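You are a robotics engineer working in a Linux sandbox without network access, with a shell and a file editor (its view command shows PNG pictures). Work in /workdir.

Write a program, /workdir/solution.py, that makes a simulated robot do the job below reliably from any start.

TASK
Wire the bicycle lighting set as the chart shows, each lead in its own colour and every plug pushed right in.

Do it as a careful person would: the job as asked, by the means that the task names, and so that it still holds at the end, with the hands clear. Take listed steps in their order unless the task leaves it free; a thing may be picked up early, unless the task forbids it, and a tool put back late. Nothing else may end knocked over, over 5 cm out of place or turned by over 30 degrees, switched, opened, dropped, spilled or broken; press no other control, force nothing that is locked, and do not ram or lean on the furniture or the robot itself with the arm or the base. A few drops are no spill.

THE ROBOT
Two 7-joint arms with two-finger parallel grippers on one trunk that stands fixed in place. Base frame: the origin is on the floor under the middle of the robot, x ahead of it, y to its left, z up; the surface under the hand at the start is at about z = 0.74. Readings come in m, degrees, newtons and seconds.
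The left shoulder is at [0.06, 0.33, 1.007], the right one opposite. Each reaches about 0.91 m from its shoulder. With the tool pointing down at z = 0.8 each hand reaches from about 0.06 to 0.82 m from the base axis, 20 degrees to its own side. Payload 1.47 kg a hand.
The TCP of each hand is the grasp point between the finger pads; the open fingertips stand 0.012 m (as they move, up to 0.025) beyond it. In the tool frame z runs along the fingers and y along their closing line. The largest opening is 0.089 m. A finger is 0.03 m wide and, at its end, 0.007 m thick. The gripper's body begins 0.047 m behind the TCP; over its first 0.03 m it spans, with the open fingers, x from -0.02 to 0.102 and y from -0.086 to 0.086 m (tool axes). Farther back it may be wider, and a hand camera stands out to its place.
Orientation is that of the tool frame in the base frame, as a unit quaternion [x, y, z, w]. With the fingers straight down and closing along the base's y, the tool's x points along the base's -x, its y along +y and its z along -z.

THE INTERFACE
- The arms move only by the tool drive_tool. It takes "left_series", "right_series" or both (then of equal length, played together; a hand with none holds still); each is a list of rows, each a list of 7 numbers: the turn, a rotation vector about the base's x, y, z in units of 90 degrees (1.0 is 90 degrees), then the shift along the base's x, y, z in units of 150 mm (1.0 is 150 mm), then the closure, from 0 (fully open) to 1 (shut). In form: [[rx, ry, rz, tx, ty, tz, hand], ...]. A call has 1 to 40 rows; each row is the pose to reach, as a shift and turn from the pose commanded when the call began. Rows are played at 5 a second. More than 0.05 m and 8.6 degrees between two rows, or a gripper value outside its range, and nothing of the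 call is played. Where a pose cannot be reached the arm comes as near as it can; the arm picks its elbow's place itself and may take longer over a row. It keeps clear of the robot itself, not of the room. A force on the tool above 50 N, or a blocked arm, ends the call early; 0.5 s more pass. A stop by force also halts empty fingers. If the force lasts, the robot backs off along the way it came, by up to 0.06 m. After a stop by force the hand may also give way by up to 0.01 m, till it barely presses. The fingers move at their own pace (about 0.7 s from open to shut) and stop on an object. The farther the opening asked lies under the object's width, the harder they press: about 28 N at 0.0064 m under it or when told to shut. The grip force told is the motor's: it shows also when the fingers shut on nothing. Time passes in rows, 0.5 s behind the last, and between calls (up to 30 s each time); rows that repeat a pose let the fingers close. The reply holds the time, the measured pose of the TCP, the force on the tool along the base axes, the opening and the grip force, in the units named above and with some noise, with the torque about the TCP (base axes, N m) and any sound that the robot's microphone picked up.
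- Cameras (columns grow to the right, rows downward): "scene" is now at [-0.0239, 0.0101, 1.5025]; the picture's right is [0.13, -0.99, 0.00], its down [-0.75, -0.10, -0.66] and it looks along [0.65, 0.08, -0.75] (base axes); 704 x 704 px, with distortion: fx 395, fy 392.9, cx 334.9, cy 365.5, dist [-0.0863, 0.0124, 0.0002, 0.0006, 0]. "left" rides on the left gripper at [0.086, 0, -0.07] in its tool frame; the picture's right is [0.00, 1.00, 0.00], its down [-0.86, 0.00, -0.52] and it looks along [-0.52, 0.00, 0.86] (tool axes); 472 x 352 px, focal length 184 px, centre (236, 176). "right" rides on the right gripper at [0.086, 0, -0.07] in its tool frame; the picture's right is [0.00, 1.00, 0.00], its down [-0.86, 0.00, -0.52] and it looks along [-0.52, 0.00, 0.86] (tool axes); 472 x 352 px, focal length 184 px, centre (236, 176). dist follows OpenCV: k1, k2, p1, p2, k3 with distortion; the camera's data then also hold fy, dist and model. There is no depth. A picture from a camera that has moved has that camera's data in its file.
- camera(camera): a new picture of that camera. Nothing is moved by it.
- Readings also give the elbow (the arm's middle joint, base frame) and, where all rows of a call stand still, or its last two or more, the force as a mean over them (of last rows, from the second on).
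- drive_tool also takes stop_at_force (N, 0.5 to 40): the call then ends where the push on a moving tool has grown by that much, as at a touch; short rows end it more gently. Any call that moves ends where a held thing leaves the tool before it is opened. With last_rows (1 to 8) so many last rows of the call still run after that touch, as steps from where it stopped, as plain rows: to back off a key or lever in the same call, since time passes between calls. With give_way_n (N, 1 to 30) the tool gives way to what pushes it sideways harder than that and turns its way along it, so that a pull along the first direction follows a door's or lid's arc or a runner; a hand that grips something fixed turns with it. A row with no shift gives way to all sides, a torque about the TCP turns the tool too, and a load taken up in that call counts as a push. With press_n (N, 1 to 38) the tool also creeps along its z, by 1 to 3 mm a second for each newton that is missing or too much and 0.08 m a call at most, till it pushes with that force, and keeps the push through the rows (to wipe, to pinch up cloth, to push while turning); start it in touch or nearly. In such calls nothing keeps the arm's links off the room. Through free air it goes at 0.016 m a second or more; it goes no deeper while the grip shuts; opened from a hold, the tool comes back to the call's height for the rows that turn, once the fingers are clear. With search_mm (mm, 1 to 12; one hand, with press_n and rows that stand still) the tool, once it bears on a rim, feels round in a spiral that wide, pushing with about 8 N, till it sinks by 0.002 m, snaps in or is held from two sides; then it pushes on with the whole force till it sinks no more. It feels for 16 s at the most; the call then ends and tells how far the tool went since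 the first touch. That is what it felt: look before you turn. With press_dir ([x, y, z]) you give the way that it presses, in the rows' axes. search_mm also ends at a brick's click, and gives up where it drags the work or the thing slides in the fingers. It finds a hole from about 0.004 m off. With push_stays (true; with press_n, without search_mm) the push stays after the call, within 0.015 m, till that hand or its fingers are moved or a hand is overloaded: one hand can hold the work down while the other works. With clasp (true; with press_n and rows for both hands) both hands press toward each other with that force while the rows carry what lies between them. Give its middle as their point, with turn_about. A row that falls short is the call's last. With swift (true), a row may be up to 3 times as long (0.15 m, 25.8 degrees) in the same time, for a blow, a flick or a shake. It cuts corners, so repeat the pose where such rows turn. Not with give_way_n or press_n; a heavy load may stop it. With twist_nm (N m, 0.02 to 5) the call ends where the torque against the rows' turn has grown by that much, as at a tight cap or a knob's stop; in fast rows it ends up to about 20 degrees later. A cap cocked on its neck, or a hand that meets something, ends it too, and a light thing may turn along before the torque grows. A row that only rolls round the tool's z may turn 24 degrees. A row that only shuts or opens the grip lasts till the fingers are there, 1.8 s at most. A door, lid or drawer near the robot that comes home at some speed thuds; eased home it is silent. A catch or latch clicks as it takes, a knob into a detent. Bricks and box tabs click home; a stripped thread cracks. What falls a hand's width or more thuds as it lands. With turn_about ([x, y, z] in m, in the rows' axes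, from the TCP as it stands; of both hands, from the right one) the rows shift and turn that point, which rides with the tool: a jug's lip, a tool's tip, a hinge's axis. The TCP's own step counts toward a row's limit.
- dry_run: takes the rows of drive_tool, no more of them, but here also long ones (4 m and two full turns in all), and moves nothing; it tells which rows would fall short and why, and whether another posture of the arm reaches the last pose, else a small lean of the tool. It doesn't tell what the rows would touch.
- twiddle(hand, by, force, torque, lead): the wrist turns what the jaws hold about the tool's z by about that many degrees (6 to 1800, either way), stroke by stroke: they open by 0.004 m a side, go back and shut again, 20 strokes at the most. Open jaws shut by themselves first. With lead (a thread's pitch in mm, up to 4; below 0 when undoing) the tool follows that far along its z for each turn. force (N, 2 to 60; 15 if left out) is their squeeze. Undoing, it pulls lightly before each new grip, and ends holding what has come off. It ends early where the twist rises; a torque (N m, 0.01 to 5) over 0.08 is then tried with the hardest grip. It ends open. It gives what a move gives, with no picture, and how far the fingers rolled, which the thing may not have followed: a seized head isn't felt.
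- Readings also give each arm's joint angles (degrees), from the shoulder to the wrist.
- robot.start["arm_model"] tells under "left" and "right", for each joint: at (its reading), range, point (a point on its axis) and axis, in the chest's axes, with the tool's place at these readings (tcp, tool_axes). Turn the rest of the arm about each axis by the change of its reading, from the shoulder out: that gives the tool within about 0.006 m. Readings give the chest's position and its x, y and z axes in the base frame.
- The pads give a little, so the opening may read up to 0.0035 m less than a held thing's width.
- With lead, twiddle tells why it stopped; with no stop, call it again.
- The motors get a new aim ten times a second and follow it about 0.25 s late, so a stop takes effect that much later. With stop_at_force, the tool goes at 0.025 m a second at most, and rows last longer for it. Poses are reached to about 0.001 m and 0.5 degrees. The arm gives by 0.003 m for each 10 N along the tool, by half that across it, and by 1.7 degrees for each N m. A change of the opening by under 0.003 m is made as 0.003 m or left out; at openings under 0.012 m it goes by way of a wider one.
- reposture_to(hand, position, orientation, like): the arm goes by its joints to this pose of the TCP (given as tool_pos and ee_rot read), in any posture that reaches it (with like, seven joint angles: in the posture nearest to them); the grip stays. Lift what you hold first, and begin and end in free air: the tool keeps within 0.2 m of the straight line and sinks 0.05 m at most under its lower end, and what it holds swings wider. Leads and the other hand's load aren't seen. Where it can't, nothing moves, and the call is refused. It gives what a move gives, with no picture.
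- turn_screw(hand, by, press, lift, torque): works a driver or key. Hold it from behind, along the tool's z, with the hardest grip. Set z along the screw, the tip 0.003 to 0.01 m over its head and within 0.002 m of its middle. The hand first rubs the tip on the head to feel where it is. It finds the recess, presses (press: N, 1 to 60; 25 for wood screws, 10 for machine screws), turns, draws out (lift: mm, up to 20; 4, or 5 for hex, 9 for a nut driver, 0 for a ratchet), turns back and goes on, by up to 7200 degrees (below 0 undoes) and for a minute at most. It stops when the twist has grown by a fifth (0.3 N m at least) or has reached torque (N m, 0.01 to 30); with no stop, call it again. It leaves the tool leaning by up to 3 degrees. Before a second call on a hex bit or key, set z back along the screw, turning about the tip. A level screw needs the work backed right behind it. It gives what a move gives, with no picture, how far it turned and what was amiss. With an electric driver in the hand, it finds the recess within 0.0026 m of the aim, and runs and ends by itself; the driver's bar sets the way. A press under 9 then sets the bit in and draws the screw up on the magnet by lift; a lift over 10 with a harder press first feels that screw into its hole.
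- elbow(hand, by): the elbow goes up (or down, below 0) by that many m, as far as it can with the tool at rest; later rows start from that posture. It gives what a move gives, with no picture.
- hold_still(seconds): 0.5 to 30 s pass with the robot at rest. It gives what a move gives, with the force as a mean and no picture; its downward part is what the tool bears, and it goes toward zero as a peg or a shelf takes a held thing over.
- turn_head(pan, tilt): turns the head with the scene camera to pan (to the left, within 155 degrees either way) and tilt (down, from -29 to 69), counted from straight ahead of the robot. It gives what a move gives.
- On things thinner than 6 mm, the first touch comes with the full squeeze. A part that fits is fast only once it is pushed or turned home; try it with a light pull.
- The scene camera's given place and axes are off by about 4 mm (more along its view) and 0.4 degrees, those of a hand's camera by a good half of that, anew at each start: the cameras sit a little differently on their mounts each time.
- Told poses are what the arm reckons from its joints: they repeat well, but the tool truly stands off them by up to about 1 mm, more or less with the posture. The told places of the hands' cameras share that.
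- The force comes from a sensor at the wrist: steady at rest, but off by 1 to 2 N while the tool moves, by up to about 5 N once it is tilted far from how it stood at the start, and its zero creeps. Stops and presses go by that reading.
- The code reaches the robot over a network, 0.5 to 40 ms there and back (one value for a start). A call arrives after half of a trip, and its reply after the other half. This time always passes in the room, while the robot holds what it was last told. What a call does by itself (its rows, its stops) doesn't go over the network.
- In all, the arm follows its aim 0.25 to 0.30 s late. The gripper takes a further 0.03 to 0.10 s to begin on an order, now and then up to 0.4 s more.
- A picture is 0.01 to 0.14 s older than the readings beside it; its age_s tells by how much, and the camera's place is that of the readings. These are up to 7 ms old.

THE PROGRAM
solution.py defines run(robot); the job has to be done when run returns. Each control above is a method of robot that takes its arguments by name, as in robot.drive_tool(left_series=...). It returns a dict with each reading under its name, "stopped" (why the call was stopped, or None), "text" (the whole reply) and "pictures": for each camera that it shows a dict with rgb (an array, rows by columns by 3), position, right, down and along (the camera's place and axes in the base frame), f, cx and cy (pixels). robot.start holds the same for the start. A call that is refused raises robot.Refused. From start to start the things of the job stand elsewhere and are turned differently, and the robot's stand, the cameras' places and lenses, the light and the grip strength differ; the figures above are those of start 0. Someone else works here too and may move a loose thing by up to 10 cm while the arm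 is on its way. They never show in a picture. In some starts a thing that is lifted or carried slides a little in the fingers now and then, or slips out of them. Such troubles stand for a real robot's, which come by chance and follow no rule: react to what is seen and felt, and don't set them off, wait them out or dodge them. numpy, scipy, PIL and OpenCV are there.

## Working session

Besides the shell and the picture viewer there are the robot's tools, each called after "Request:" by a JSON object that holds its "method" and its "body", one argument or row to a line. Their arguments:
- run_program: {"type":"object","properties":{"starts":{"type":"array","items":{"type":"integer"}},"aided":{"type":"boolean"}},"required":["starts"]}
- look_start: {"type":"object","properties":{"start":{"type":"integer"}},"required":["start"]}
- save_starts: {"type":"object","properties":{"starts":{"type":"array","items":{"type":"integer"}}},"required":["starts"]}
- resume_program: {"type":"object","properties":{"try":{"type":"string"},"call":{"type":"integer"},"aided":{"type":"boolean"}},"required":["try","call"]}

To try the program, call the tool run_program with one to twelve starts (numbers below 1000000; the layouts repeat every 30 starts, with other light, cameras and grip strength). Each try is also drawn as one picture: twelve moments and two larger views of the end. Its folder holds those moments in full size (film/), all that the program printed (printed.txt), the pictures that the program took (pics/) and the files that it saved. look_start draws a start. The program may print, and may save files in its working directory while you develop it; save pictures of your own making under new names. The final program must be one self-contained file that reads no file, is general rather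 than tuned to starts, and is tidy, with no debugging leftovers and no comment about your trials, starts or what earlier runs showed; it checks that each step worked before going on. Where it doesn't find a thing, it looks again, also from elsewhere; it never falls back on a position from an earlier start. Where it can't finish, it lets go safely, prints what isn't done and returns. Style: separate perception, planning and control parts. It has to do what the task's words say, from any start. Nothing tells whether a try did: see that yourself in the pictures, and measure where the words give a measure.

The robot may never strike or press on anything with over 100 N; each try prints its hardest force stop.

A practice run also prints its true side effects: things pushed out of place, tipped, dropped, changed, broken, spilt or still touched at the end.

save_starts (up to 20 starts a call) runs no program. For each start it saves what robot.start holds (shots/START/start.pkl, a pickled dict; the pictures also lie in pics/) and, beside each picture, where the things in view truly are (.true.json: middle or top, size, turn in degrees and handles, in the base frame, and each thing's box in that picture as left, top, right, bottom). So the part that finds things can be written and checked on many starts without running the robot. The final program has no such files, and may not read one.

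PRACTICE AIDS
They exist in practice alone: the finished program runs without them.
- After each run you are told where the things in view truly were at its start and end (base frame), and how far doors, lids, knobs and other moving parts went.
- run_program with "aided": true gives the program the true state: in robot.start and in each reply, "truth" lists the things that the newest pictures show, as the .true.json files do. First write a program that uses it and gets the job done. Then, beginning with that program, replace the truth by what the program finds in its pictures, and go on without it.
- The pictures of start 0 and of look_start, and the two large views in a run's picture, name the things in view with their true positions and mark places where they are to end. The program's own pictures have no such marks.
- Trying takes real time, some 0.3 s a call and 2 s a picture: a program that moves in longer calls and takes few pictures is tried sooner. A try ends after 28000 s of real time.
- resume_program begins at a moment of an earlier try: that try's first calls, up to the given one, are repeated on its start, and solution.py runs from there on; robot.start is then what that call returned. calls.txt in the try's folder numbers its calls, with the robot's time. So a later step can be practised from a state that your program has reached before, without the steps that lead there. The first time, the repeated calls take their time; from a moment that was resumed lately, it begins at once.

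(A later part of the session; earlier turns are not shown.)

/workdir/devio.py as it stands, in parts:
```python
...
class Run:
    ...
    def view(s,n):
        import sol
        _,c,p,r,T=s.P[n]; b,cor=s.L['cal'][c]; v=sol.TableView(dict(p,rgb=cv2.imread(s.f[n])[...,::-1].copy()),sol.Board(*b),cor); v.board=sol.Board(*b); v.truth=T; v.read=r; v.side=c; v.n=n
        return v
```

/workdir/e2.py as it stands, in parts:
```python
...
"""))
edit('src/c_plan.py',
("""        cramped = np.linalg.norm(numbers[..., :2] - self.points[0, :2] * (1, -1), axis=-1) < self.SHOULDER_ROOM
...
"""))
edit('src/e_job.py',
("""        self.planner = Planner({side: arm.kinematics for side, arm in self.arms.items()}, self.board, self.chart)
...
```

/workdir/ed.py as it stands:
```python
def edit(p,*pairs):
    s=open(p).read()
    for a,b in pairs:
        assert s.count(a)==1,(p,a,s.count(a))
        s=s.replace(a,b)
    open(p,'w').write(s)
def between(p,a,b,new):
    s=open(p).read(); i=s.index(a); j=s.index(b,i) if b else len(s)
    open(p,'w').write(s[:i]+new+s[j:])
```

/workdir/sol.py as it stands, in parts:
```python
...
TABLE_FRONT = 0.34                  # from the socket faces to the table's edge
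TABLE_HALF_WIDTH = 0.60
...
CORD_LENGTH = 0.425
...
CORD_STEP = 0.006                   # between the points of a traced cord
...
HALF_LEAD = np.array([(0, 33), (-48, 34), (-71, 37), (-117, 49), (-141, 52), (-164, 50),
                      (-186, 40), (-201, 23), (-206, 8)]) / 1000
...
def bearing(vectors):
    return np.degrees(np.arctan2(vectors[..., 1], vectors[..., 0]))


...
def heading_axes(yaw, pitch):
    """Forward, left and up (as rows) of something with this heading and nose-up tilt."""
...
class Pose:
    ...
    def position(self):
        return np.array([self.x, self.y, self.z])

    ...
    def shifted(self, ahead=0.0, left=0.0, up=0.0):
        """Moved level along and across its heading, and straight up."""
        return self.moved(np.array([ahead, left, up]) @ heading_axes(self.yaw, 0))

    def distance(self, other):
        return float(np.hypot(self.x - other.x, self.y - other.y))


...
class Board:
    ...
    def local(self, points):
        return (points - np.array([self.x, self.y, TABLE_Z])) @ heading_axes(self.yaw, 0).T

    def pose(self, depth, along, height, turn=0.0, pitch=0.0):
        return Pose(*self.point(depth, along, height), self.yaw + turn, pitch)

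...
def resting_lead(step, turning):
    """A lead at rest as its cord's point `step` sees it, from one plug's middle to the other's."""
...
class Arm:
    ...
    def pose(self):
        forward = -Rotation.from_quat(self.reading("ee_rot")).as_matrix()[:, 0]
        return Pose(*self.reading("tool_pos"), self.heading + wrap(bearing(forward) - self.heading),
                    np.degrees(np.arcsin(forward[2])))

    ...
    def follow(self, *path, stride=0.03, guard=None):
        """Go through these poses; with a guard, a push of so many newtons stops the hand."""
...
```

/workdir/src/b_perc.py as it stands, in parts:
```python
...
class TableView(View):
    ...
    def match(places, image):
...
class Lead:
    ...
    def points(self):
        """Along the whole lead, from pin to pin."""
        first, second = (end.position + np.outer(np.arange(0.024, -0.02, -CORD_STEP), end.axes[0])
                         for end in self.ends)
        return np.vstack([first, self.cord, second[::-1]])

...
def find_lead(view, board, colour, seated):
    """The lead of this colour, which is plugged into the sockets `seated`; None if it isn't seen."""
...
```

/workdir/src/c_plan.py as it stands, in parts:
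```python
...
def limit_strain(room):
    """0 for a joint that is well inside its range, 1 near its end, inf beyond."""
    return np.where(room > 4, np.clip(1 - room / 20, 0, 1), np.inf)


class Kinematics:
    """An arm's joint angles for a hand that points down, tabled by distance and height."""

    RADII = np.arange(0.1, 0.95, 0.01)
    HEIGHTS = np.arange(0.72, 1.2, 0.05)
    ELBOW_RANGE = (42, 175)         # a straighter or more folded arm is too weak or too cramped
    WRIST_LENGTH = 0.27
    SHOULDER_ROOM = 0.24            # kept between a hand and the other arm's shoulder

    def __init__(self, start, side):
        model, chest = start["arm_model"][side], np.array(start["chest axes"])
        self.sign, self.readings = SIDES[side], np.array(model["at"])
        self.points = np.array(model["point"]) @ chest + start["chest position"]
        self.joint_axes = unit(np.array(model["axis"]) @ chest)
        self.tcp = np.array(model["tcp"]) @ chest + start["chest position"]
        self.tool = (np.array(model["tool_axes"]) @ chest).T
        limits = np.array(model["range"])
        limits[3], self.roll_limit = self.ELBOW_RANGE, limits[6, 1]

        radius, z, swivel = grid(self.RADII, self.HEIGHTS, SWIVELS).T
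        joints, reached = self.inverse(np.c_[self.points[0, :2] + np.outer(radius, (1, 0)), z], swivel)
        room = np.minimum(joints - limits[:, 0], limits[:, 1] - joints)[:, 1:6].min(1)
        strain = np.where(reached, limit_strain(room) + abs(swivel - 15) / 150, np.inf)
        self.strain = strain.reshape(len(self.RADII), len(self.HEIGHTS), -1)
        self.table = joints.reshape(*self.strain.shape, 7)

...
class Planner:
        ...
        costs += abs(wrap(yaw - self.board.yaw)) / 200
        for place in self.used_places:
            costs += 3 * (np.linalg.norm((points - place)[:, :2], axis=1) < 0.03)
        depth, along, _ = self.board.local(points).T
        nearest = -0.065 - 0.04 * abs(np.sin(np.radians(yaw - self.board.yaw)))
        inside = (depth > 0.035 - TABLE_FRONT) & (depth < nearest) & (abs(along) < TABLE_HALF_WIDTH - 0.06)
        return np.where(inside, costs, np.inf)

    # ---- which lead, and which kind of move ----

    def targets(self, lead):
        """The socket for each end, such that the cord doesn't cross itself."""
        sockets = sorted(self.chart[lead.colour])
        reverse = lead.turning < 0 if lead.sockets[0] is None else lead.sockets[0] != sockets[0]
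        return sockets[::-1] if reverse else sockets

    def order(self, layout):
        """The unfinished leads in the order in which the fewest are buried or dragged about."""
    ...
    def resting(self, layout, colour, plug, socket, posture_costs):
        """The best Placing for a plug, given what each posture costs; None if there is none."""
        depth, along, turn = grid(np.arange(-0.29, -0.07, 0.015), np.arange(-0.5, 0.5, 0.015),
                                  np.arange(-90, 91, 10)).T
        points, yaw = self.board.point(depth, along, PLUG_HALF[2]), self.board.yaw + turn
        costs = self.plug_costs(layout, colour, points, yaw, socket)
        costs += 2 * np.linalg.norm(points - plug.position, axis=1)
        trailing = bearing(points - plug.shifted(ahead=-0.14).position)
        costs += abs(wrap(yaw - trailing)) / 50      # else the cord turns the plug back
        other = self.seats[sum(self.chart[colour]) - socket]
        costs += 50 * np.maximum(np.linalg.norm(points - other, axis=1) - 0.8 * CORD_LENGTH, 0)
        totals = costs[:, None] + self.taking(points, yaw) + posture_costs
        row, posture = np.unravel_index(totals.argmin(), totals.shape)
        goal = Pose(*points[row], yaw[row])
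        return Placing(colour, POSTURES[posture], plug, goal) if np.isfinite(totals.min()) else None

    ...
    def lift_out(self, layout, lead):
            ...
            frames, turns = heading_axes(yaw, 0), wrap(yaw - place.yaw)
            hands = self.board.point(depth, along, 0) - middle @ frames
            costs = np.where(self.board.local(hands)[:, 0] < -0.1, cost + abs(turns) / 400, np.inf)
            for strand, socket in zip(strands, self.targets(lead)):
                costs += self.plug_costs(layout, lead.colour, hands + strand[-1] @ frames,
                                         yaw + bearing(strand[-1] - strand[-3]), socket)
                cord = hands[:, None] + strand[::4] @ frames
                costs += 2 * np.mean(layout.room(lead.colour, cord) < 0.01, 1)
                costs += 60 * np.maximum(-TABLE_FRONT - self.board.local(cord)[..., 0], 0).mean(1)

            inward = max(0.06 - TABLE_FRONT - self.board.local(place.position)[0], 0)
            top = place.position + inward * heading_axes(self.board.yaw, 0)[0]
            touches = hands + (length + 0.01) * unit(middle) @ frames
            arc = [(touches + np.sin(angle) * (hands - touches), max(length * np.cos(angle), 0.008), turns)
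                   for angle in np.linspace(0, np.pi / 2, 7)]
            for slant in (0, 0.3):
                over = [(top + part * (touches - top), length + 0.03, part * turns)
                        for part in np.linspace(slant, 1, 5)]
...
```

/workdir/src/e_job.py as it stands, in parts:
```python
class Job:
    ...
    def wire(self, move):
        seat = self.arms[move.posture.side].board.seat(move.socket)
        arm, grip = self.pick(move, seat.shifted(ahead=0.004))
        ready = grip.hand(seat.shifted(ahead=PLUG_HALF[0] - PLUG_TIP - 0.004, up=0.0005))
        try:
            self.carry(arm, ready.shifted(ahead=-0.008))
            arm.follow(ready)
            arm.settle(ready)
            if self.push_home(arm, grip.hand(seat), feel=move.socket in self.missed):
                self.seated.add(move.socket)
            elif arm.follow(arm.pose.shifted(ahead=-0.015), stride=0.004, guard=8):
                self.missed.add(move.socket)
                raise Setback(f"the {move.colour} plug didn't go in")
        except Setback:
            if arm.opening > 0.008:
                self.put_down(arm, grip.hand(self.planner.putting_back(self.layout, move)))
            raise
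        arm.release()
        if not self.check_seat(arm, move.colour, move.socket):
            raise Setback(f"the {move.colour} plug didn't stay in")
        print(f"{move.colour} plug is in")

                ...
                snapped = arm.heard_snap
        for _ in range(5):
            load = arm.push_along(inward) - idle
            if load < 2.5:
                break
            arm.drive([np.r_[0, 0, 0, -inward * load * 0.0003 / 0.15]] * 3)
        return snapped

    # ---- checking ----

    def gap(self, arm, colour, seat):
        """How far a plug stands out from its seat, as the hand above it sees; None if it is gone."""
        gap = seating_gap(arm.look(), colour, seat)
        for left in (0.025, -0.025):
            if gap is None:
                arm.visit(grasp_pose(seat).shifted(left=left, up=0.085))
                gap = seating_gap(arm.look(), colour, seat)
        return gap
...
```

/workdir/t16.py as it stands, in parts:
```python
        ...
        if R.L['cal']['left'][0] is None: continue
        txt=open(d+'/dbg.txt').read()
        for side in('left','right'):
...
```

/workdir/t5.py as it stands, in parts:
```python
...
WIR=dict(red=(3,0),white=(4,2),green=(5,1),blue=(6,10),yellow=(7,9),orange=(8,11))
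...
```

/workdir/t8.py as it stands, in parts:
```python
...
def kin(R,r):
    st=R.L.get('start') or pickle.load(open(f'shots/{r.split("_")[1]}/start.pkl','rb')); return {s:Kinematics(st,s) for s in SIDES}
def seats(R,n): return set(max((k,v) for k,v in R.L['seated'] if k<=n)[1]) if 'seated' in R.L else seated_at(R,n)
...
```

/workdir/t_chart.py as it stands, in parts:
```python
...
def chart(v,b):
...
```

```bash
cd /workdir; cat > t17.py <<'EOF'
import re,glob,sys,subprocess
from t8 import *
out=[]
for d in sorted(sum((glob.glob(f'runs/{b}_*') for b in sys.argv[1].split(',')),[])):
    r=d[5:].replace('start',''); R=Run(r); n=0; scene=0; todo=[]; cur=None
    for l in open(d+'/dbg.txt'):
        m=re.match(r'\s+#(\d+) cam scene',l)
        if m:
            scene=int(m.group(1))
            if cur: todo.append((*cur,scene)); cur=None
        m=re.match(r'shift \[, Shift\((\w+) \S+ \((\S+),(\S+),(\S+) y(\S+) p\S+ end \((\S+),(\S+),(\S+) y(\S+) ',l)
        if m: cur=(scene,m.group(1),np.array([float(x) for x in m.groups()[1:]]))
        if l.startswith('>>> trying'): cur=None
    for a,c,x,b in todo:
        S=[s for s in WIR[c] if s in seats(R,a)]
        if S: continue
        va,vb=R.view(a),R.view(b); B=va.board; la,lb=find_lead(va,B,c,[]),find_lead(vb,B,c,[])
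        step=np.linalg.norm(la.cord-x[:3]/1000,axis=1).argmin(); sh=resting_lead(step,la.turning); t=bearing(la.cord[step+2]-la.cord[step-2])
        P=x[4:7]/1000+sh@heading_axes(t+x[7]-x[3],0)
        oh=lambda p:1000*(-TABLE_FRONT-B.local(p)[:,0].min())
        err=sorted(min(np.linalg.norm(P[k,:2]-e.position[:2]) for e in lb.ends) for k in(0,-1))
        print(f'{r}:{a},{b} {c} step {step}/{len(la.cord)} before {oh(la.cord):.0f} hand {oh(x[None,4:7]/1000):.0f} plan {oh(P):.0f} after {oh(lb.cord):.0f} plugerr {err[0]*1000:.0f} {err[1]*1000:.0f}',flush=True)
EOF
(python t17.py 011,012 > v/oh1.txt 2>&1 & python t17.py 014 > v/oh2.txt 2>&1; wait); cat v/oh1.txt v/oh2.txt
```

```text
011_10:286,307 blue step 14/71 before -76 hand -155 plan -59 after -111 plugerr 7 70
011_10:307,328 blue step 39/72 before -111 hand -5 plan -5 after -1 plugerr 15 60
011_10:376,397 blue step 31/71 before 2 hand -67 plan -59 after -54 plugerr 11 41
011_10:472,493 red step 41/72 before -72 hand -41 plan -29 after -26 plugerr 22 23
011_10:602,624 green step 35/69 before -34 hand -27 plan -4 after 1 plugerr 10 24
011_11:86,107 yellow step 35/73 before -69 hand -59 plan -59 after -50 plugerr 16 50
011_11:237,258 blue step 35/73 before -65 hand 1 plan 1 after 8 plugerr 6 31
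011_11:332,353 red step 31/77 before -184 hand -1 plan -1 after 8 plugerr 2 17
011_11:409,430 white step 35/74 before -50 hand 1 plan 1 after 11 plugerr 13 29
011_11:488,509 green step 35/73 before 29 hand -30 plan 2 after 13 plugerr 6 29
011_12:143,164 orange step 35/73 before -67 hand -41 plan -39 after -29 plugerr 8 17
011_12:217,238 blue step 35/40 before 50 hand 1 plan 1 after 15 plugerr 10 30
011_12:349,370 green step 35/74 before 16 hand -34 plan 6 after 17 plugerr 14 24
011_13:33,54 yellow step 35/72 before -26 hand -59 plan -59 after -51 plugerr 18 24
011_13:54,75 yellow step 33/71 before -51 hand -63 plan -60 after -51 plugerr 23 31
011_13:130,151 orange step 35/72 before -66 hand -47 plan -46 after -45 plugerr 7 15
011_13:206,227 blue step 37/72 before -22 hand -59 plan -59 after -52 plugerr 20 59
011_13:227,248 blue step 41/72 before -52 hand -71 plan -59 after -25 plugerr 19 64
011_13:395,416 red step 35/72 before -73 hand -59 plan -59 after -54 plugerr 13 14
011_13:471,493 green step 32/72 before 60 hand -62 plan -59 after -51 plugerr 28 75
011_14:143,164 blue step 35/72 before -16 hand 13 plan 14 after 20 plugerr 6 25
011_14:440,461 white step 35/72 before -99 hand -2 plan -1 after 5 plugerr 12 14
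011_14:515,536 green step 36/74 before 25 hand -59 plan -59 after -52 plugerr 22 28
011_2:33,54 yellow step 42/72 before -53 hand -60 plan -44 after -18 plugerr 35 61
011_2:54,75 yellow step 30/72 before -18 hand -70 plan -59 after -45 plugerr 22 50
011_2:133,154 orange step 35/72 before -20 hand -57 plan -50 after -42 plugerr 17 20
011_2:211,232 blue step 41/73 before -14 hand -5 plan 21 after 27 plugerr 19 28
011_2:399,420 green step 35/72 before -92 hand -59 plan -59 after -52 plugerr 11 63
011_4:33,54 yellow step 33/72 before -99 hand -18 plan -15 after -3 plugerr 17 21
011_4:162,183 blue step 35/73 before -49 hand 28 plan 29 after 37 plugerr 3 38
011_4:237,258 red step 37/73 before -99 hand -48 plan -48 after -42 plugerr 11 13
011_4:333,354 white step 35/73 before 38 hand -11 plan -9 after -3 plugerr 14 20
011_4:429,450 green step 35/74 before -34 hand -30 plan 4 after 8 plugerr 4 18
011_5:145,166 blue step 36/73 before 13 hand -59 plan -59 after -40 plugerr 24 32
011_5:295,316 white step 35/73 before -7 hand -2 plan -1 after 9 plugerr 8 26
011_5:372,394 green step 35/74 before -62 hand 1 plan 1 after 14 plugerr 16 19
011_6:148,169 orange step 35/73 before -83 hand -47 plan -46 after -50 plugerr 6 25
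011_6:224,245 blue step 35/73 before -3 hand -32 plan -20 after -8 plugerr 14 30
011_6:245,267 blue step 45/73 before -8 hand -50 plan -42 after -81 plugerr 19 85
011_6:323,344 red step 35/73 before -65 hand -59 plan -59 after -50 plugerr 11 19
011_6:401,422 green step 36/75 before -119 hand -49 plan -4 after 2 plugerr 11 17
011_7:142,163 blue step 35/72 before -93 hand 13 plan 14 after 22 plugerr 9 20
011_7:351,372 green step 28/72 before 5 hand -76 plan -59 after -50 plugerr 20 85
011_8:33,54 yellow step 40/72 before -46 hand -5 plan -0 after 13 plugerr 24 29
011_8:164,185 orange step 35/72 before 3 hand -47 plan -46 after -40 plugerr 3 24
011_8:240,261 blue step 35/73 before 7 hand 13 plan 14 after 22 plugerr 9 29
011_8:392,413 red step 35/73 before 4 hand -47 plan -46 after -37 plugerr 13 19
011_8:468,489 green step 35/73 before -90 hand -49 plan -6 after -1 plugerr 8 28
012_15:87,108 blue step 35/73 before -29 hand 1 plan 1 after 10 plugerr 13 20
012_15:204,225 white step 36/73 before -46 hand 1 plan 1 after 12 plugerr 7 22
012_15:281,302 red step 35/73 before -35 hand -59 plan -59 after -49 plugerr 15 19
012_15:357,378 green step 37/73 before 50 hand 12 plan 15 after 26 plugerr 20 30
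012_15:432,453 orange step 35/73 before -71 hand -47 plan -46 after -38 plugerr 11 13
012_16:33,54 yellow step 32/73 before -78 hand -65 plan -59 after -50 plugerr 23 25
012_16:150,171 orange step 35/73 before -2 hand -59 plan -59 after -52 plugerr 10 16
012_16:449,470 blue step 38/72 before -55 hand -50 plan 4 after -7 plugerr 8 27
012_16:633,654 red step 45/74 before -89 hand -68 plan 7 after -11 plugerr 15 78
012_16:654,675 red step 42/73 before -11 hand -57 plan -46 after -47 plugerr 13 46
012_16:827,848 green step 42/72 before -13 hand -85 plan -6 after -10 plugerr 32 35
012_17:246,267 green step 32/73 before 49 hand 1 plan 2 after 6 plugerr 20 28
012_17:322,343 orange step 35/72 before -25 hand -47 plan -46 after -39 plugerr 14 15
012_17:397,418 blue step 35/74 before -10 hand -59 plan -59 after -48 plugerr 16 28
012_17:472,493 white step 34/72 before -10 hand -12 plan 9 after 16 plugerr 11 15
012_18:33,54 yellow step 31/72 before -34 hand -61 plan -48 after -28 plugerr 27 39
012_18:164,185 blue step 39/72 before -2 hand -66 plan -59 after -50 plugerr 16 55
012_18:185,206 blue step 35/72 before -50 hand -59 plan -59 after -46 plugerr 13 31
012_18:264,285 white step 26/70 before 2 hand -67 plan -48 after -50 plugerr 17 82
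012_18:352,373 red step 35/72 before -60 hand -57 plan -49 after -39 plugerr 10 18
012_18:463,484 green step 35/73 before -81 hand -17 plan -7 after 2 plugerr 14 15
012_19:88,109 green step 53/73 before 15 hand -135 plan -59 after -109 plugerr 4 66
012_19:278,299 yellow step 35/73 before -41 hand -43 plan -26 after -25 plugerr 4 17
012_19:353,374 blue step 35/73 before -109 hand -49 plan -9 after -19 plugerr 15 27
012_20:88,109 yellow step 30/72 before -39 hand -70 plan -59 after -47 plugerr 39 44
012_20:161,182 blue step 35/72 before -48 hand -11 plan -9 after -0 plugerr 8 23
012_20:268,289 white step 35/72 before 22 hand -59 plan -59 after -48 plugerr 13 20
012_20:343,364 red step 30/73 before 5 hand -52 plan -45 after -28 plugerr 8 74
012_20:439,460 green step 35/72 before -87 hand -12 plan 11 after 16 plugerr 11 14
012_21:86,107 red step 35/74 before -82 hand -47 plan -46 after -35 plugerr 12 19
012_21:397,418 blue step 37/73 before -68 hand -59 plan -59 after -50 plugerr 8 26
012_21:472,493 white step 35/73 before -84 hand -47 plan -46 after -34 plugerr 14 22
012_21:549,571 green step 33/73 before 23 hand -43 plan -42 after -34 plugerr 46 88
012_23:88,109 yellow step 35/72 before -63 hand -17 plan -16 after -11 plugerr 10 11
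012_23:162,183 blue step 35/72 before -15 hand -59 plan -59 after -52 plugerr 13 20
012_23:311,332 white step 35/73 before 20 hand 1 plan 1 after 7 plugerr 14 20
012_23:387,408 green step 38/72 before 8 hand 11 plan 11 after 16 plugerr 24 29
012_24:88,109 yellow step 35/73 before -4 hand -59 plan -59 after -48 plugerr 15 17
012_24:165,186 blue step 35/73 before -23 hand -59 plan -59 after -44 plugerr 15 28
012_24:314,335 white step 35/73 before -92 hand -11 plan -9 after 1 plugerr 6 25
012_24:391,412 green step 21/73 before 62 hand -88 plan 10 after -96 plugerr 10 56
012_25:98,119 yellow step 35/73 before -88 hand -59 plan -59 after -48 plugerr 13 23
012_25:119,140 yellow step 35/73 before -48 hand -59 plan -59 after -47 plugerr 15 22
012_25:194,215 blue step 35/72 before -82 hand -2 plan -1 after 9 plugerr 14 31
012_25:323,344 red step 35/73 before -61 hand -47 plan -46 after -38 plugerr 13 17
012_25:399,420 green step 35/74 before -37 hand -30 plan 4 after 11 plugerr 12 21
012_26:149,170 white step 35/73 before -4 hand 4 plan 7 after 11 plugerr 13 17
012_26:300,321 green step 29/71 before -37 hand -3 plan 3 after 4 plugerr 26 27
012_26:453,474 blue step 27/57 before 1 hand -44 plan -39 after -3 plugerr 18 84
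012_9:162,183 blue step 35/73 before -71 hand 1 plan 1 after 15 plugerr 8 30
014_3009:218,242 blue step 35/74 before -67 hand 1 plan 1 after 17 plugerr 17 20
014_3009:389,413 red step 35/73 before -17 hand -47 plan -46 after -32 plugerr 17 22
014_3009:478,502 green step 35/74 before -46 hand -15 plan 17 after 26 plugerr 11 15
014_3045:105,129 blue step 35/72 before -34 hand 1 plan 1 after 6 plugerr 13 16
014_3045:240,264 white step 35/73 before -52 hand 1 plan 1 after 5 plugerr 6 18
014_3045:326,350 red step 35/72 before -36 hand -59 plan -59 after -58 plugerr 9 12
014_3045:412,436 green step 29/72 before 53 hand -18 plan 35 after 22 plugerr 15 30
014_3045:500,524 orange step 35/72 before -72 hand -32 plan -31 after -22 plugerr 11 19
014_3076:41,65 yellow step 39/72 before -78 hand -65 plan -59 after -51 plugerr 27 34
014_3076:250,274 blue step 33/72 before -57 hand -63 plan -60 after -151 plugerr 25 90
014_3076:355,379 blue step 40/71 before -105 hand -22 plan 7 after 6 plugerr 7 26
014_3076:504,528 red step 35/73 before -70 hand -59 plan -59 after -56 plugerr 21 69
014_3076:591,615 green step 35/70 before -10 hand -49 plan -6 after -10 plugerr 10 10
014_3090:105,129 yellow step 35/71 before -38 hand -59 plan -59 after -51 plugerr 12 16
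014_3090:193,217 blue step 53/72 before 21 hand 4 plan 15 after 98 plugerr 15 54
014_3090:346,370 white step 22/73 before -25 hand -64 plan -2 after 11 plugerr 10 57
014_3090:435,459 green step 36/71 before -67 hand -49 plan -4 after -4 plugerr 12 19
014_3121:103,127 orange step 35/73 before -44 hand -32 plan -31 after -24 plugerr 16 19
014_3121:190,214 blue step 35/73 before -28 hand -59 plan -59 after -51 plugerr 6 28
014_3121:400,424 green step 35/73 before -89 hand -17 plan -16 after -8 plugerr 5 19
014_3152:41,65 yellow step 43/72 before -56 hand -60 plan -47 after -213 plugerr 27 88
014_3152:130,154 orange step 35/72 before -23 hand -44 plan -44 after -38 plugerr 12 15
014_3152:218,242 blue step 35/72 before -17 hand 4 plan 6 after 17 plugerr 7 27
014_3152:370,394 white step 45/73 before -16 hand -27 plan 1 after -5 plugerr 14 78
014_3152:457,481 green step 36/72 before -55 hand -47 plan -47 after -40 plugerr 6 39
014_3183:166,190 blue step 35/73 before -80 hand -26 plan -23 after -15 plugerr 2 26
014_3183:253,277 red step 45/73 before -127 hand -87 plan -59 after -51 plugerr 11 76
014_3183:340,364 white step 35/73 before -97 hand 1 plan 1 after 9 plugerr 9 21
014_3183:426,451 green step 36/73 before -67 hand 1 plan 1 after 12 plugerr 14 19
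014_3214:41,65 yellow step 33/72 before -101 hand -19 plan -15 after -5 plugerr 10 26
014_3214:188,212 blue step 35/72 before -49 hand 28 plan 29 after 38 plugerr 7 34
014_3214:273,297 red step 40/72 before -112 hand -53 plan -51 after -44 plugerr 14 31
014_3214:383,407 white step 41/72 before 40 hand -20 plan -1 after 6 plugerr 37 40
014_3214:546,570 green step 35/74 before -37 hand -30 plan 4 after 7 plugerr 8 14
014_3245:173,197 blue step 35/72 before 9 hand -59 plan -59 after -47 plugerr 18 18
014_3245:346,370 white step 29/72 before -7 hand -13 plan 1 after 2 plugerr 23 52
014_3245:433,458 green step 35/73 before -69 hand -49 plan -6 after -2 plugerr 14 24
014_3276:170,194 orange step 35/72 before -89 hand -57 plan -50 after -47 plugerr 9 24
014_3276:256,281 blue step 41/72 before -8 hand -50 plan -50 after -51 plugerr 10 76
014_3276:344,368 red step 35/72 before -68 hand -47 plan -46 after -42 plugerr 13 13
014_3276:430,454 green step 35/74 before -131 hand -49 plan -9 after -24 plugerr 21 23
014_3307:167,191 blue step 36/73 before -89 hand 13 plan 15 after 25 plugerr 18 19
014_3307:403,428 green step 32/73 before 11 hand -62 plan -59 after -45 plugerr 17 37
014_3338:41,65 yellow step 40/72 before -47 hand -5 plan -0 after 13 plugerr 22 26
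014_3338:315,339 blue step 36/73 before 3 hand 58 plan 58 after 68 plugerr 9 28
014_3338:484,508 red step 35/73 before -29 hand -47 plan -46 after -38 plugerr 12 13
014_3338:570,594 green step 35/73 before -87 hand -49 plan -9 after -2 plugerr 12 12
```

```bash
cd /workdir; cat > t18.py <<'EOF'
import re,glob,sys
rows=[]
for d in sorted(sum((glob.glob(f'runs/{b}_*') for b in sys.argv[1].split(',')),[])):
    cur=None;J=None
    for l in open(d+'/dbg.txt'):
        m=re.match(r'\s+#(\d+) t\d+ (\w+) (\w) (.*?) p \[(.*?)\].* J \[(.*?)\]',l)
        if m and m.group(2)!='hold_':
            J=[int(x) for x in m.group(6).split(',')]; P=[round(float(x)) for x in m.group(5).split(',')]
            if cur is not None and m.group(2)=='repos' and 'J0' not in cur: cur['J0']=J
            if cur is not None and 'press' in l and 'Jp' not in cur: cur['Jp']=J; cur['Pp']=P; rows.append(cur)
        m=re.match(r'wire \[, Wiring\((\w+), (\S+),',l)
        if m: cur=dict(r=d[5:],post=m.group(2))
        elif l.startswith(('shift','place','inspect')): cur=None
        if l.startswith('pick') and cur is not None: cur['Jg']=J; cur['Pg']=P
print(len(rows))
for c in sorted(rows,key=lambda c:-max(abs(c['Jp'][4])-150,abs(c['Jp'][2])-100))[:45]: print(c['r'],c['post'],c['J0'],'grip',c['Pg'][:2],c['Jg'],'push',c['Pp'][:2],c['Jp'])
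EOF
python t18.py 011,012,014; grep -h "can't carry\|didn't get through (None" runs/01[124]_*/dbg.txt | sort | uniq -c
```

```text
421
014_start3090 left0/72 [-43, -63, 66, 137, -109] grip [318, 44] [-47, -60, 98, 138, -100] push [574, 302] [-170, -19, 174, 124, -176]
011_start10 right0/72 [-63, -4, 67, 125, -166] grip [456, -290] [-52, 14, 53, 147, -136] push [584, -401] [-54, 32, 48, 118, -164]
011_start5 right0/72 [-72, 21, 74, 114, -148] grip [592, -353] [-49, 39, 49, 117, -130] push [634, -450] [-57, 46, 53, 102, -164]
012_start26 left0/40 [-10, 33, 40, 86, -146] grip [655, 122] [-6, 47, 31, 92, -139] push [688, 350] [-27, 43, 31, 92, -164]
014_start3245 right0/72 [-72, 21, 74, 114, -148] grip [593, -352] [-49, 39, 49, 116, -130] push [634, -451] [-57, 46, 53, 102, -164]
012_start19 left0/72 [-52, 7, 74, 121, -134] grip [482, 153] [-25, 26, 48, 132, -102] push [583, 400] [-54, 32, 48, 118, -163]
011_start6 right0/72 [-100, 3, 71, 122, -131] grip [452, -499] [-74, 20, 50, 139, -93] push [586, -450] [-67, 41, 58, 114, -162]
012_start15 right0/72 [-74, 37, 72, 100, -116] grip [599, -450] [-59, 47, 55, 109, -96] push [683, -451] [-54, 60, 62, 88, -161]
014_start3045 right0/72 [-74, 37, 72, 100, -112] grip [585, -453] [-61, 44, 54, 112, -92] push [686, -451] [-55, 61, 63, 87, -161]
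014_start3090 left0/72 [-54, 6, 76, 121, -130] grip [529, 151] [-23, 32, 45, 122, -100] push [585, 400] [-57, 34, 51, 118, -161]
014_start3276 right0/72 [-95, 2, 67, 122, -132] grip [446, -496] [-76, 20, 52, 140, -94] push [586, -450] [-67, 41, 59, 114, -161]
011_start8 right0/20 [32, 59, 20, 34, -148] grip [555, 92] [27, 47, 18, 86, -137] push [686, -205] [0, 41, 15, 90, -160]
014_start3214 right0/20 [30, 53, 20, 46, -147] grip [538, 94] [27, 45, 19, 89, -134] push [683, -205] [0, 40, 14, 91, -160]
011_start4 right0/20 [31, 57, 22, 40, -147] grip [545, 94] [27, 46, 19, 88, -135] push [686, -205] [0, 40, 15, 90, -159]
012_start18 left0/72 [-72, -14, 64, 129, -154] grip [509, 328] [-51, 25, 50, 134, -103] push [584, 400] [-61, 37, 56, 117, -159]
012_start24 right0/72 [-53, 22, 72, 113, -124] grip [568, -200] [-30, 37, 48, 117, -103] push [634, -400] [-53, 44, 54, 105, -159]
012_start25 right0/72 [-70, 12, 72, 118, -132] grip [557, -307] [-42, 32, 46, 123, -103] push [634, -400] [-52, 44, 53, 105, -159]
012_start26 right1/-40 [47, 20, -39, 103, 157] grip [537, -232] [42, 23, -30, 129, 141] push [684, -349] [27, 44, -36, 93, 159]
012_start9 right0/72 [-62, 22, 73, 113, -142] grip [519, -278] [-48, 28, 52, 132, -122] push [635, -399] [-51, 43, 52, 104, -159]
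011_start11 right0/72 [-60, 23, 72, 112, -149] grip [581, -292] [-44, 38, 50, 119, -134] push [633, -400] [-52, 43, 52, 106, -158]
011_start13 left0/72 [-70, 13, 72, 118, -138] grip [571, 315] [-42, 34, 46, 121, -110] push [633, 400] [-52, 44, 53, 105, -158]
014_start3009 right0/72 [-62, 21, 73, 114, -143] grip [519, -277] [-47, 28, 52, 132, -122] push [633, -400] [-52, 43, 52, 105, -158]
014_start3338 left0/72 [-66, 32, 72, 106, -120] grip [599, 337] [-48, 43, 53, 112, -100] push [684, 400] [-49, 56, 58, 90, -158]
011_start4 left0/72 [-51, 38, 71, 98, -139] grip [600, 271] [-44, 46, 56, 113, -124] push [685, 399] [-48, 56, 57, 90, -157]
011_start8 left0/72 [-66, 32, 72, 105, -119] grip [600, 343] [-48, 43, 52, 113, -99] push [683, 400] [-49, 56, 58, 90, -157]
012_start17 left0/72 [-43, 33, 71, 104, -136] grip [613, 172] [-29, 48, 52, 106, -127] push [634, 401] [-55, 47, 57, 104, -157]
012_start20 left0/72 [-59, 38, 71, 99, -145] grip [607, 349] [-53, 47, 57, 112, -133] push [684, 400] [-49, 56, 57, 90, -157]
012_start23 right0/72 [-60, 32, 72, 105, -122] grip [567, -295] [-47, 39, 54, 120, -100] push [684, -399] [-48, 55, 57, 90, -157]
014_start3214 left0/72 [-56, 35, 71, 102, -131] grip [603, 296] [-45, 45, 54, 112, -115] push [684, 400] [-48, 55, 57, 90, -157]
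012_start20 right0/58 [-24, 27, 59, 102, -153] grip [498, -112] [-21, 30, 47, 127, -138] push [683, -300] [-29, 45, 40, 93, -156]
012_start21 left0/72 [-36, 35, 71, 102, -125] grip [543, 124] [-28, 43, 56, 116, -108] push [634, 400] [-56, 49, 59, 104, -156]
014_start3307 left0/72 [-33, 38, 71, 99, -140] grip [584, 119] [-26, 49, 56, 108, -131] push [635, 400] [-56, 48, 58, 104, -156]
011_start14 right0/40 [5, 42, 40, 73, -147] grip [551, -14] [2, 40, 35, 105, -136] push [683, -254] [-19, 42, 32, 93, -155]
011_start7 left0/72 [-34, 38, 72, 100, -141] grip [585, 119] [-26, 48, 55, 108, -131] push [633, 400] [-56, 48, 59, 104, -155]
014_start3076 right0/40 [-16, 30, 40, 91, -152] grip [632, -178] [-10, 50, 33, 83, -151] push [685, -255] [-18, 43, 32, 92, -155]
014_start3152 left0/72 [-43, 9, 70, 120, -112] grip [491, 98] [-16, 31, 46, 124, -80] push [582, 350] [-52, 32, 52, 120, -155]
011_start12 right0/40 [2, 38, 40, 78, -133] grip [553, -18] [4, 40, 33, 104, -118] push [683, -255] [-19, 43, 32, 92, -154]
011_start12 left0/40 [0, -5, 39, 128, -62] grip [390, -4] [15, 26, 33, 124, -30] push [684, 255] [-21, 44, 35, 92, -154]
011_start14 left0/20 [9, 28, 20, 87, -142] grip [546, 72] [12, 30, 17, 114, -128] push [684, 160] [3, 42, 16, 87, -154]
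012_start15 left0/20 [17, 36, 21, 76, -148] grip [547, 10] [17, 35, 18, 106, -135] push [684, 155] [4, 42, 16, 87, -154]
012_start16 left0/40 [-2, 10, 42, 114, -64] grip [438, -24] [16, 32, 31, 113, -39] push [684, 255] [-21, 44, 35, 92, -154]
012_start20 left0/58 [-30, 4, 59, 121, -91] grip [441, 59] [-6, 27, 43, 126, -56] push [685, 304] [-32, 47, 44, 92, -154]
012_start26 left0/20 [9, 23, 19, 94, -133] grip [525, 68] [15, 28, 15, 117, -116] push [685, 160] [3, 43, 16, 86, -154]
012_start26 right0/20 [1, 26, 21, 91, -149] grip [658, -142] [4, 42, 17, 94, -144] push [685, -160] [2, 43, 18, 86, -154]
014_start3076 left0/40 [-4, 3, 41, 120, -66] grip [422, -7] [14, 29, 32, 119, -36] push [684, 255] [-20, 44, 34, 92, -154]
     12 >>> trying again: the left arm can't carry the orange plug that way
      2 >>> trying again: the left arm can't carry the red plug that way
      6 >>> trying again: the left hand didn't get through (None)
      1 >>> trying again: the right arm can't carry the green plug that way
```

```bash
cd /workdir; cat >> t18.py <<'EOF'
print('----')
for c in sorted(rows,key=lambda c:c['J0'][1])[:16]: print(c['r'],c['post'],c['J0'],'grip',c['Pg'][:2],c['Jg'],'push',c['Pp'][:2],c['Jp'])
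EOF
python t18.py 011,012,014 | sed -n '/----/,$p'; python - <<'EOF'
from t8 import *
R=Run('014_3090'); K=kin(R,'')['left']
for h in(1,3,4):
  print('z',K.HEIGHTS[h])
  for i in range(12,48,3): print(round(K.RADII[i],2),K.table[i,h,:,1].round().astype(int),K.strain[i,h].round(1))
EOF
grep -B12 "didn't get through (None" runs/012_start18/dbg.txt | cut -c1-170 | head -50
```

```text
----
014_start3090 left0/72 [-43, -63, 66, 137, -109] grip [318, 44] [-47, -60, 98, 138, -100] push [574, 302] [-170, -19, 174, 124, -176]
011_start2 right0/72 [-102, -50, 70, 132, -151] grip [433, -395] [-101, -55, 98, 143, -150] push [586, -350] [-57, 38, 59, 117, -150]
011_start10 left0/40 [-25, -34, 39, 147, -96] grip [363, 182] [-75, -8, 105, 154, -68] push [582, 204] [-32, 34, 49, 115, -138]
011_start6 left0/20 [14, -33, 19, 152, -56] grip [322, 106] [10, 5, 31, 150, -28] push [584, 154] [-5, 28, 25, 114, -146]
014_start3090 right0/20 [4, -31, 18, 150, -78] grip [342, -150] [2, 2, 32, 154, -45] push [584, -205] [-10, 25, 24, 117, -153]
014_start3276 left0/20 [10, -27, 19, 148, -63] grip [348, 113] [9, 7, 29, 148, -34] push [584, 155] [-4, 28, 24, 113, -146]
014_start3245 left0/20 [10, -23, 19, 145, -55] grip [368, 106] [10, 10, 26, 143, -29] push [633, 155] [-5, 36, 27, 100, -146]
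012_start16 right0/40 [-36, -22, 42, 139, -89] grip [430, -219] [-35, 14, 50, 144, -42] push [677, -255] [-33, 50, 52, 93, -146]
014_start3276 right0/72 [-96, -18, 68, 130, -140] grip [431, -447] [-132, -16, 121, 147, -130] push [584, -355] [-58, 38, 59, 118, -152]
011_start6 left0/20 [-19, -17, 20, 140, -101] grip [430, 268] [-17, 8, 27, 147, -67] push [584, 59] [-3, 38, 36, 102, -130]
014_start3090 left0/40 [-25, -17, 37, 138, -109] grip [409, 185] [-27, 11, 49, 146, -63] push [583, 210] [-30, 32, 46, 116, -141]
014_start3276 left0/20 [-19, -16, 20, 139, -101] grip [432, 267] [-16, 8, 26, 148, -67] push [583, 60] [-3, 37, 36, 102, -130]
011_start6 left0/20 [9, -14, 19, 138, -73] grip [392, 85] [14, 14, 23, 138, -44] push [584, -84] [19, 51, 30, 77, -124]
012_start16 right0/40 [-33, -14, 37, 135, -91] grip [453, -241] [-25, 14, 37, 141, -53] push [682, -257] [-26, 47, 42, 92, -149]
012_start18 left0/72 [-72, -14, 64, 129, -154] grip [509, 328] [-51, 25, 50, 134, -103] push [584, 400] [-61, 37, 56, 117, -159]
011_start2 left0/20 [11, -12, 19, 136, -58] grip [406, 68] [17, 17, 22, 132, -31] push [582, -17] [10, 42, 31, 92, -127]
z 0.77
0.22 [-27 -24 -23 -24 -27 -33 -45] [inf inf inf inf inf inf inf]
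0.25 [-19 -16 -16 -16 -19 -24 -33] [inf inf inf inf inf 1.1 1.1]
0.28 [-12 -10 -10 -10 -12 -15 -22] [1.  0.8 0.7 0.6 0.8 0.8 0.9]
0.31 [ -5  -4  -4  -4  -5  -7 -11] [0.7 0.6 0.4 0.4 0.5 0.6 0.7]
0.34 [1 1 1 1 1 1 2] [0.4 0.3 0.1 0.1 0.2 0.3 0.4]
0.37 [ 7  6  5  6  7 10 21] [0.4 0.2 0.1 0.  0.2 0.3 0.4]
0.4 [13 10 10 10 13 19 34] [0.4 0.2 0.1 0.  0.2 0.3 0.4]
0.43 [18 15 14 15 18 27 44] [0.4 0.2 0.1 0.  0.2 0.3 0.4]
0.46 [24 19 18 19 24 34 50] [0.4 0.2 0.1 0.  0.2 0.3 0.4]
0.49 [29 24 22 24 29 40 56] [0.4 0.2 0.1 0.  0.2 0.3 0.4]
0.52 [34 28 27 28 34 45 61] [0.4 0.2 0.1 0.  0.2 0.3 0.4]
0.55 [39 33 31 33 39 51 64] [0.4 0.2 0.1 0.  0.2 0.3 0.4]
z 0.8700000000000001
0.22 [-59 -51 -48 -51 -59 -86 -99] [1.1 inf inf inf 0.9 0.8 inf]
0.25 [-48 -41 -39 -41 -48 -68 -99] [0.9 0.8 0.7 0.6 0.7 0.7 inf]
0.28 [-38 -32 -31 -32 -38 -54 -80] [0.7 0.6 0.5 0.4 0.5 0.5 inf]
0.31 [-30 -25 -23 -25 -30 -42 -65] [0.4 0.3 0.2 0.1 0.2 0.3 inf]
0.34 [-21 -18 -17 -18 -21 -30 -67] [0.4 0.2 0.1 0.  0.2 0.3 0.4]
0.37 [-14 -11 -11 -11 -14 -20 -34] [0.4 0.2 0.1 0.  0.2 0.3 0.4]
0.4 [ -7  -5  -5  -5  -7  -9 -16] [0.4 0.2 0.1 0.  0.2 0.3 0.4]
0.43 [0 0 0 0 0 1 1] [0.4 0.2 0.1 0.  0.2 0.3 0.4]
0.46 [ 7  6  6  6  7 10 17] [0.4 0.2 0.1 0.  0.2 0.3 0.4]
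0.49 [14 11 11 11 14 19 30] [0.4 0.2 0.1 0.  0.2 0.3 0.4]
0.52 [20 17 16 17 20 28 39] [0.4 0.2 0.1 0.  0.2 0.3 0.4]
0.55 [26 22 21 22 26 35 47] [0.4 0.2 0.1 0.  0.2 0.3 0.4]
z 0.9200000000000002
0.22 [ -69  -56  -53  -56  -68 -109  -66] [0.7 0.7 0.6 0.5 0.5 inf inf]
0.25 [-57 -47 -44 -47 -57 -74 -66] [0.6 0.5 0.4 0.3 0.4 inf inf]
0.28 [-47 -38 -36 -38 -47 -88 -66] [0.4 0.3 0.2 0.1 0.2 inf inf]
0.31 [-37 -31 -29 -31 -37 -59 -66] [0.4 0.2 0.1 0.  0.2 0.3 inf]
0.34 [-29 -24 -22 -24 -29 -44 -67] [0.4 0.2 0.1 0.  0.2 0.3 inf]
0.37 [-21 -17 -16 -17 -21 -31 -68] [0.4 0.2 0.1 0.  0.2 0.3 inf]
0.4 [-13 -11 -10 -11 -13 -19 -40] [0.4 0.2 0.1 0.  0.2 0.3 0.4]
0.43 [ -6  -5  -4  -5  -6  -8 -15] [0.4 0.2 0.1 0.  0.2 0.3 0.4]
0.46 [2 1 1 1 2 2 4] [0.4 0.2 0.1 0.  0.2 0.3 0.4]
0.49 [ 9  7  7  7  9 12 19] [0.4 0.2 0.1 0.  0.2 0.3 0.4]
0.52 [15 13 12 13 15 21 31] [0.4 0.2 0.1 0.  0.2 0.3 0.4]
0.55 [22 19 18 19 22 29 40] [0.4 0.2 0.1 0.  0.2 0.3 0.4]
  #495 t1104 drive l  p [404.0, 106.3, 790.0] F [0.0, 0.0, 0.3] w 22.1 J [-79, -17, 117, 142, -120]  
  #496 t1105 drive l  p [404.0, 106.3, 790.1] F [-0.1, 0.0, 0.2] w 22.1 J [-79, -17, 117, 142, -120]  
  #497 t1108 drive l {'stop_': 3.5} p [404.0, 107.9, 767.3] F [-0.5, 0.2, 0.0] w 22.1 J [-85, -21, 124, 142, -124]  
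reach_down [left, (404.1,107.2,767.7 y37.6 p6.0), 0.022, None] -> -0.000363 
  #498 t1109 drive l  p [404.0, 107.9, 767.3] F [-0.7, 0.0, 0.3] w 13.2 J [-85, -21, 124, 142, -124]  
pick [, Wiring(green, left0/72, (408.4,108.4,746.5 y37.2 p0.0), 1), (597.8,306.2,780.0 y-0.0 p0.0)] -> [left, Grip(3.5,-21.3,p-6.3)] 
  #499 t1122 drive l {'stop_': 5} p [558.3, 300.1, 835.2] F [-0.2, -0.2, -0.2] w 13.2 J [-171, -13, 174, 127, -175]  
putting_back [, , Wiring(green, left0/72, (408.4,108.4,746.5 y37.2 p0.0), 1)] -> (438.9,105.6,746.5 y29.9 p0.0) 
  #500 t1135 drive l {'stop_': 5} p [433.7, 103.4, 781.9] F [-0.4, 0.4, -0.1] w 12.9 J [-117, -14, 151, 138, -116]  
  #501 t1137 drive l {'stop_': 4} p [434.2, 102.0, 768.3] F [-0.3, 0.0, 0.1] w 12.9 J [-118, -16, 152, 138, -119]  
  #502 t1138 drive l  p [434.2, 102.0, 768.4] F [-0.3, 0.0, 0.2] w 22.1 J [-118, -16, 152, 138, -119]  
  #503 t1142 drive l {'stop_': 4} p [434.3, 102.4, 828.7] F [-0.3, 0.2, -0.1] w 22.1 J [-114, -6, 147, 137, -115]  
>>> trying again: the left hand didn't get through (None)
```

```bash
cd /workdir; cat runs/01[0-4]_*/dbg.txt | grep -o "stopped.*" | sed 's/row [0-9]*//; s/left\|right//' | cut -c1-110 | sort | uniq -c | sort -rn | head; cat runs/01[0-4]_*/dbg.txt | grep "trying again" | sed -E 's/left|right|red|green|blue|white|yellow|orange//g' | cut -c1-90 | sort | uniq -c | sort -rn; cat runs/01[0-4]_*/dbg.txt | grep -o "\] *\[.[a-z].*" | cut -c1-80| sort | uniq -c | sort -rn | head
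```

```text
    425 stopped in  ( hand): the force on the tool changed by as much as was asked; the commanded pose now lies on the
      3 stopped: it found no way there; nothing moved
      2 stopped: the board and its chart couldn't be made out
      2 stopped: the  hand is caught
      1 stopped in  ( hand): the force on the tool passed its limit at 57 N (the readings are from after the stop); th
      1 stopped in  ( hand): it sank and bears again, or is held from two sides; the commanded pose is now the measure
     63 >>> trying again: something lies close to the  cord
     51 >>> trying again: the  hand didn't get through (stopped in row 2 ( hand): the force on the
     24 >>> trying again: the  cord isn't where it was seen
     22 >>> trying again: something lies in the way of the  plug
     15 >>> trying again: the  arm can't carry the  plug that way
     13 >>> trying again: the fingers can't get at the  plug
      8 >>> trying again: the  hand didn't get through (None)
      7 >>> trying again: the fingers met something beside the  plug
      5 >>> trying again: the  arm can't carry the  lead that way
      4 >>> trying again: the  plug didn't stay in
      3 >>> trying again: the fingers didn't shut on the  cord alone
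      3 >>> trying again: it found no way there; nothing moved
      2 >>> trying again: the fingers didn't shut on the  plug alone
      2 >>> trying again: the  plug isn't where it was seen
      2 >>> trying again: the  hand didn't get through (stopped in row 4 ( hand): the force on the
      1 >>> trying again: the  plug didn't go in
      1 >>> trying again: the  hand is caught
      1 >>> trying again: the  hand didn't get through (stopped in row 9 ( hand): the force on the
     41 ] [None, None] -- n73]
     38 ] [None, None] -- n72]
     15 ] [None, None] -- n74]
      7 ] [None, None] -- n73] white[[(505.9,377.9,746.5 y15.2 p0.0), (488.6,442.4,746.5
      6 ] [None, None] -H n74]
      6 ] [None, None] -H n73]
      5 ] [None, None] -- n74] orange[[(695.4,-349.4,780.0 y0.0 p0.0), (572.3,-135.4,746
      5 ] [None, None] -- n73] white[[(518.5,420.0,746.5 y11.5 p0.0), (530.3,354.8,746.5
      5 ] [None, None] -- n72] white[[(539.6,394.7,746.5 y-1.2 p0.0), (536.7,329.4,746.5
      3 ] [None, None] -H n75]
```

```bash
cd /workdir; cat > e3.py <<'EOF'
from ed import *
edit('src/c_plan.py',
("""        strain = np.where(reached, limit_strain(room) + abs(swivel - 15) / 150, np.inf)
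""","""        unsteady = (swivel > 50) & (radius < self.UPRIGHT_RADIUS)
        strain = np.where(reached, limit_strain(room) + abs(swivel - 15) / 150 + 1.4 * unsteady, np.inf)
"""),
("""    WRIST_LENGTH = 0.27
""","""    UPRIGHT_RADIUS = 0.44           # nearer in, the upper arm leans back and a wide swivel flips over
    WRIST_LENGTH = 0.27
"""),
("""    # ---- which lead, and which kind of move ----
""","""    def edge_costs(self, cords, margin=0.0):
        \"\"\"A loose lead that reaches far over the table's edge would slide off it.\"\"\"
        depth, along, _ = np.moveaxis(self.board.local(cords), -1, 0)
        beyond = np.maximum(-TABLE_FRONT - depth, abs(along) - TABLE_HALF_WIDTH).max(-1) + margin
        return np.where(beyond < 0.035, 80 * np.maximum(beyond, 0), np.inf)

    # ---- which lead, and which kind of move ----
"""),
("""                costs += 60 * np.maximum(-TABLE_FRONT - self.board.local(cord)[..., 0], 0).mean(1)
""","""            off_middle = abs(step * CORD_STEP - CORD_LENGTH / 2)    # the lead then lands less surely
            costs += self.edge_costs(hands[:, None] + shape[::3] @ frames, margin=0.5 * off_middle)
"""),
("""        other = self.seats[sum(self.chart[colour]) - socket]
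""","""        if len(layout.leads[colour].loose) == 2:
            costs += self.edge_costs(points[:, None] + HALF_LEAD[:, :1] * heading_axes(yaw, 0)[:, None, 0])
        other = self.seats[sum(self.chart[colour]) - socket]
"""))
edit('src/e_job.py',
("""            elif arm.follow(arm.pose.shifted(ahead=-0.015), stride=0.004, guard=8):
""","""            elif self.draw_back(arm):
"""),
("""    # ---- checking ----
""","""    def draw_back(self, arm):
        \"\"\"Take a plug back from its socket; returns False if it holds against a light pull.\"\"\"
        start = arm.pose
        for _ in range(2):
            arm.follow(start.shifted(ahead=-0.015), stride=0.004, guard=8)
            if not arm.reply["stopped"]:
                return True
        return arm.pose.distance(start) > 0.005

    # ---- checking ----
"""))
EOF
python e3.py && sh build.sh && python t8.py 014_3090:193,435,459 014_3338:315 014_3214:188 014_3045:412 014_3009:478 012_15:357 014_3307:167
```

```text
014_3090 193 ('blue', 'red', 'green', 'white') ['S', 'W', 'S'] t 1.7 2.8 0.0 7.3
014_3090 435 ('green',) ['S'] t 1.7 1.5 0.0 4.4
014_3090 459 ('green',) ['W'] t 1.7 1.6 0.0 0.0
014_3338 315 ('blue', 'white', 'red', 'green') ['S', 'W', 'W'] t 1.9 3.1 0.0 4.7
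014_3214 188 ('blue', 'red', 'green', 'white') ['S', 'W', 'S'] t 1.6 2.9 0.0 8.3
014_3045 412 ('green', 'orange') ['S', 'S'] t 1.7 1.8 0.0 8.2
014_3009 478 ('green',) ['S'] t 1.3 1.2 0.0 3.5
012_15 357 ('green', 'orange') ['S', 'S'] t 1.2 1.8 0.0 7.6
014_3307 167 ('blue', 'red', 'green', 'white') ['S', 'W', 'S'] t 1.9 2.9 0.0 7.2
```

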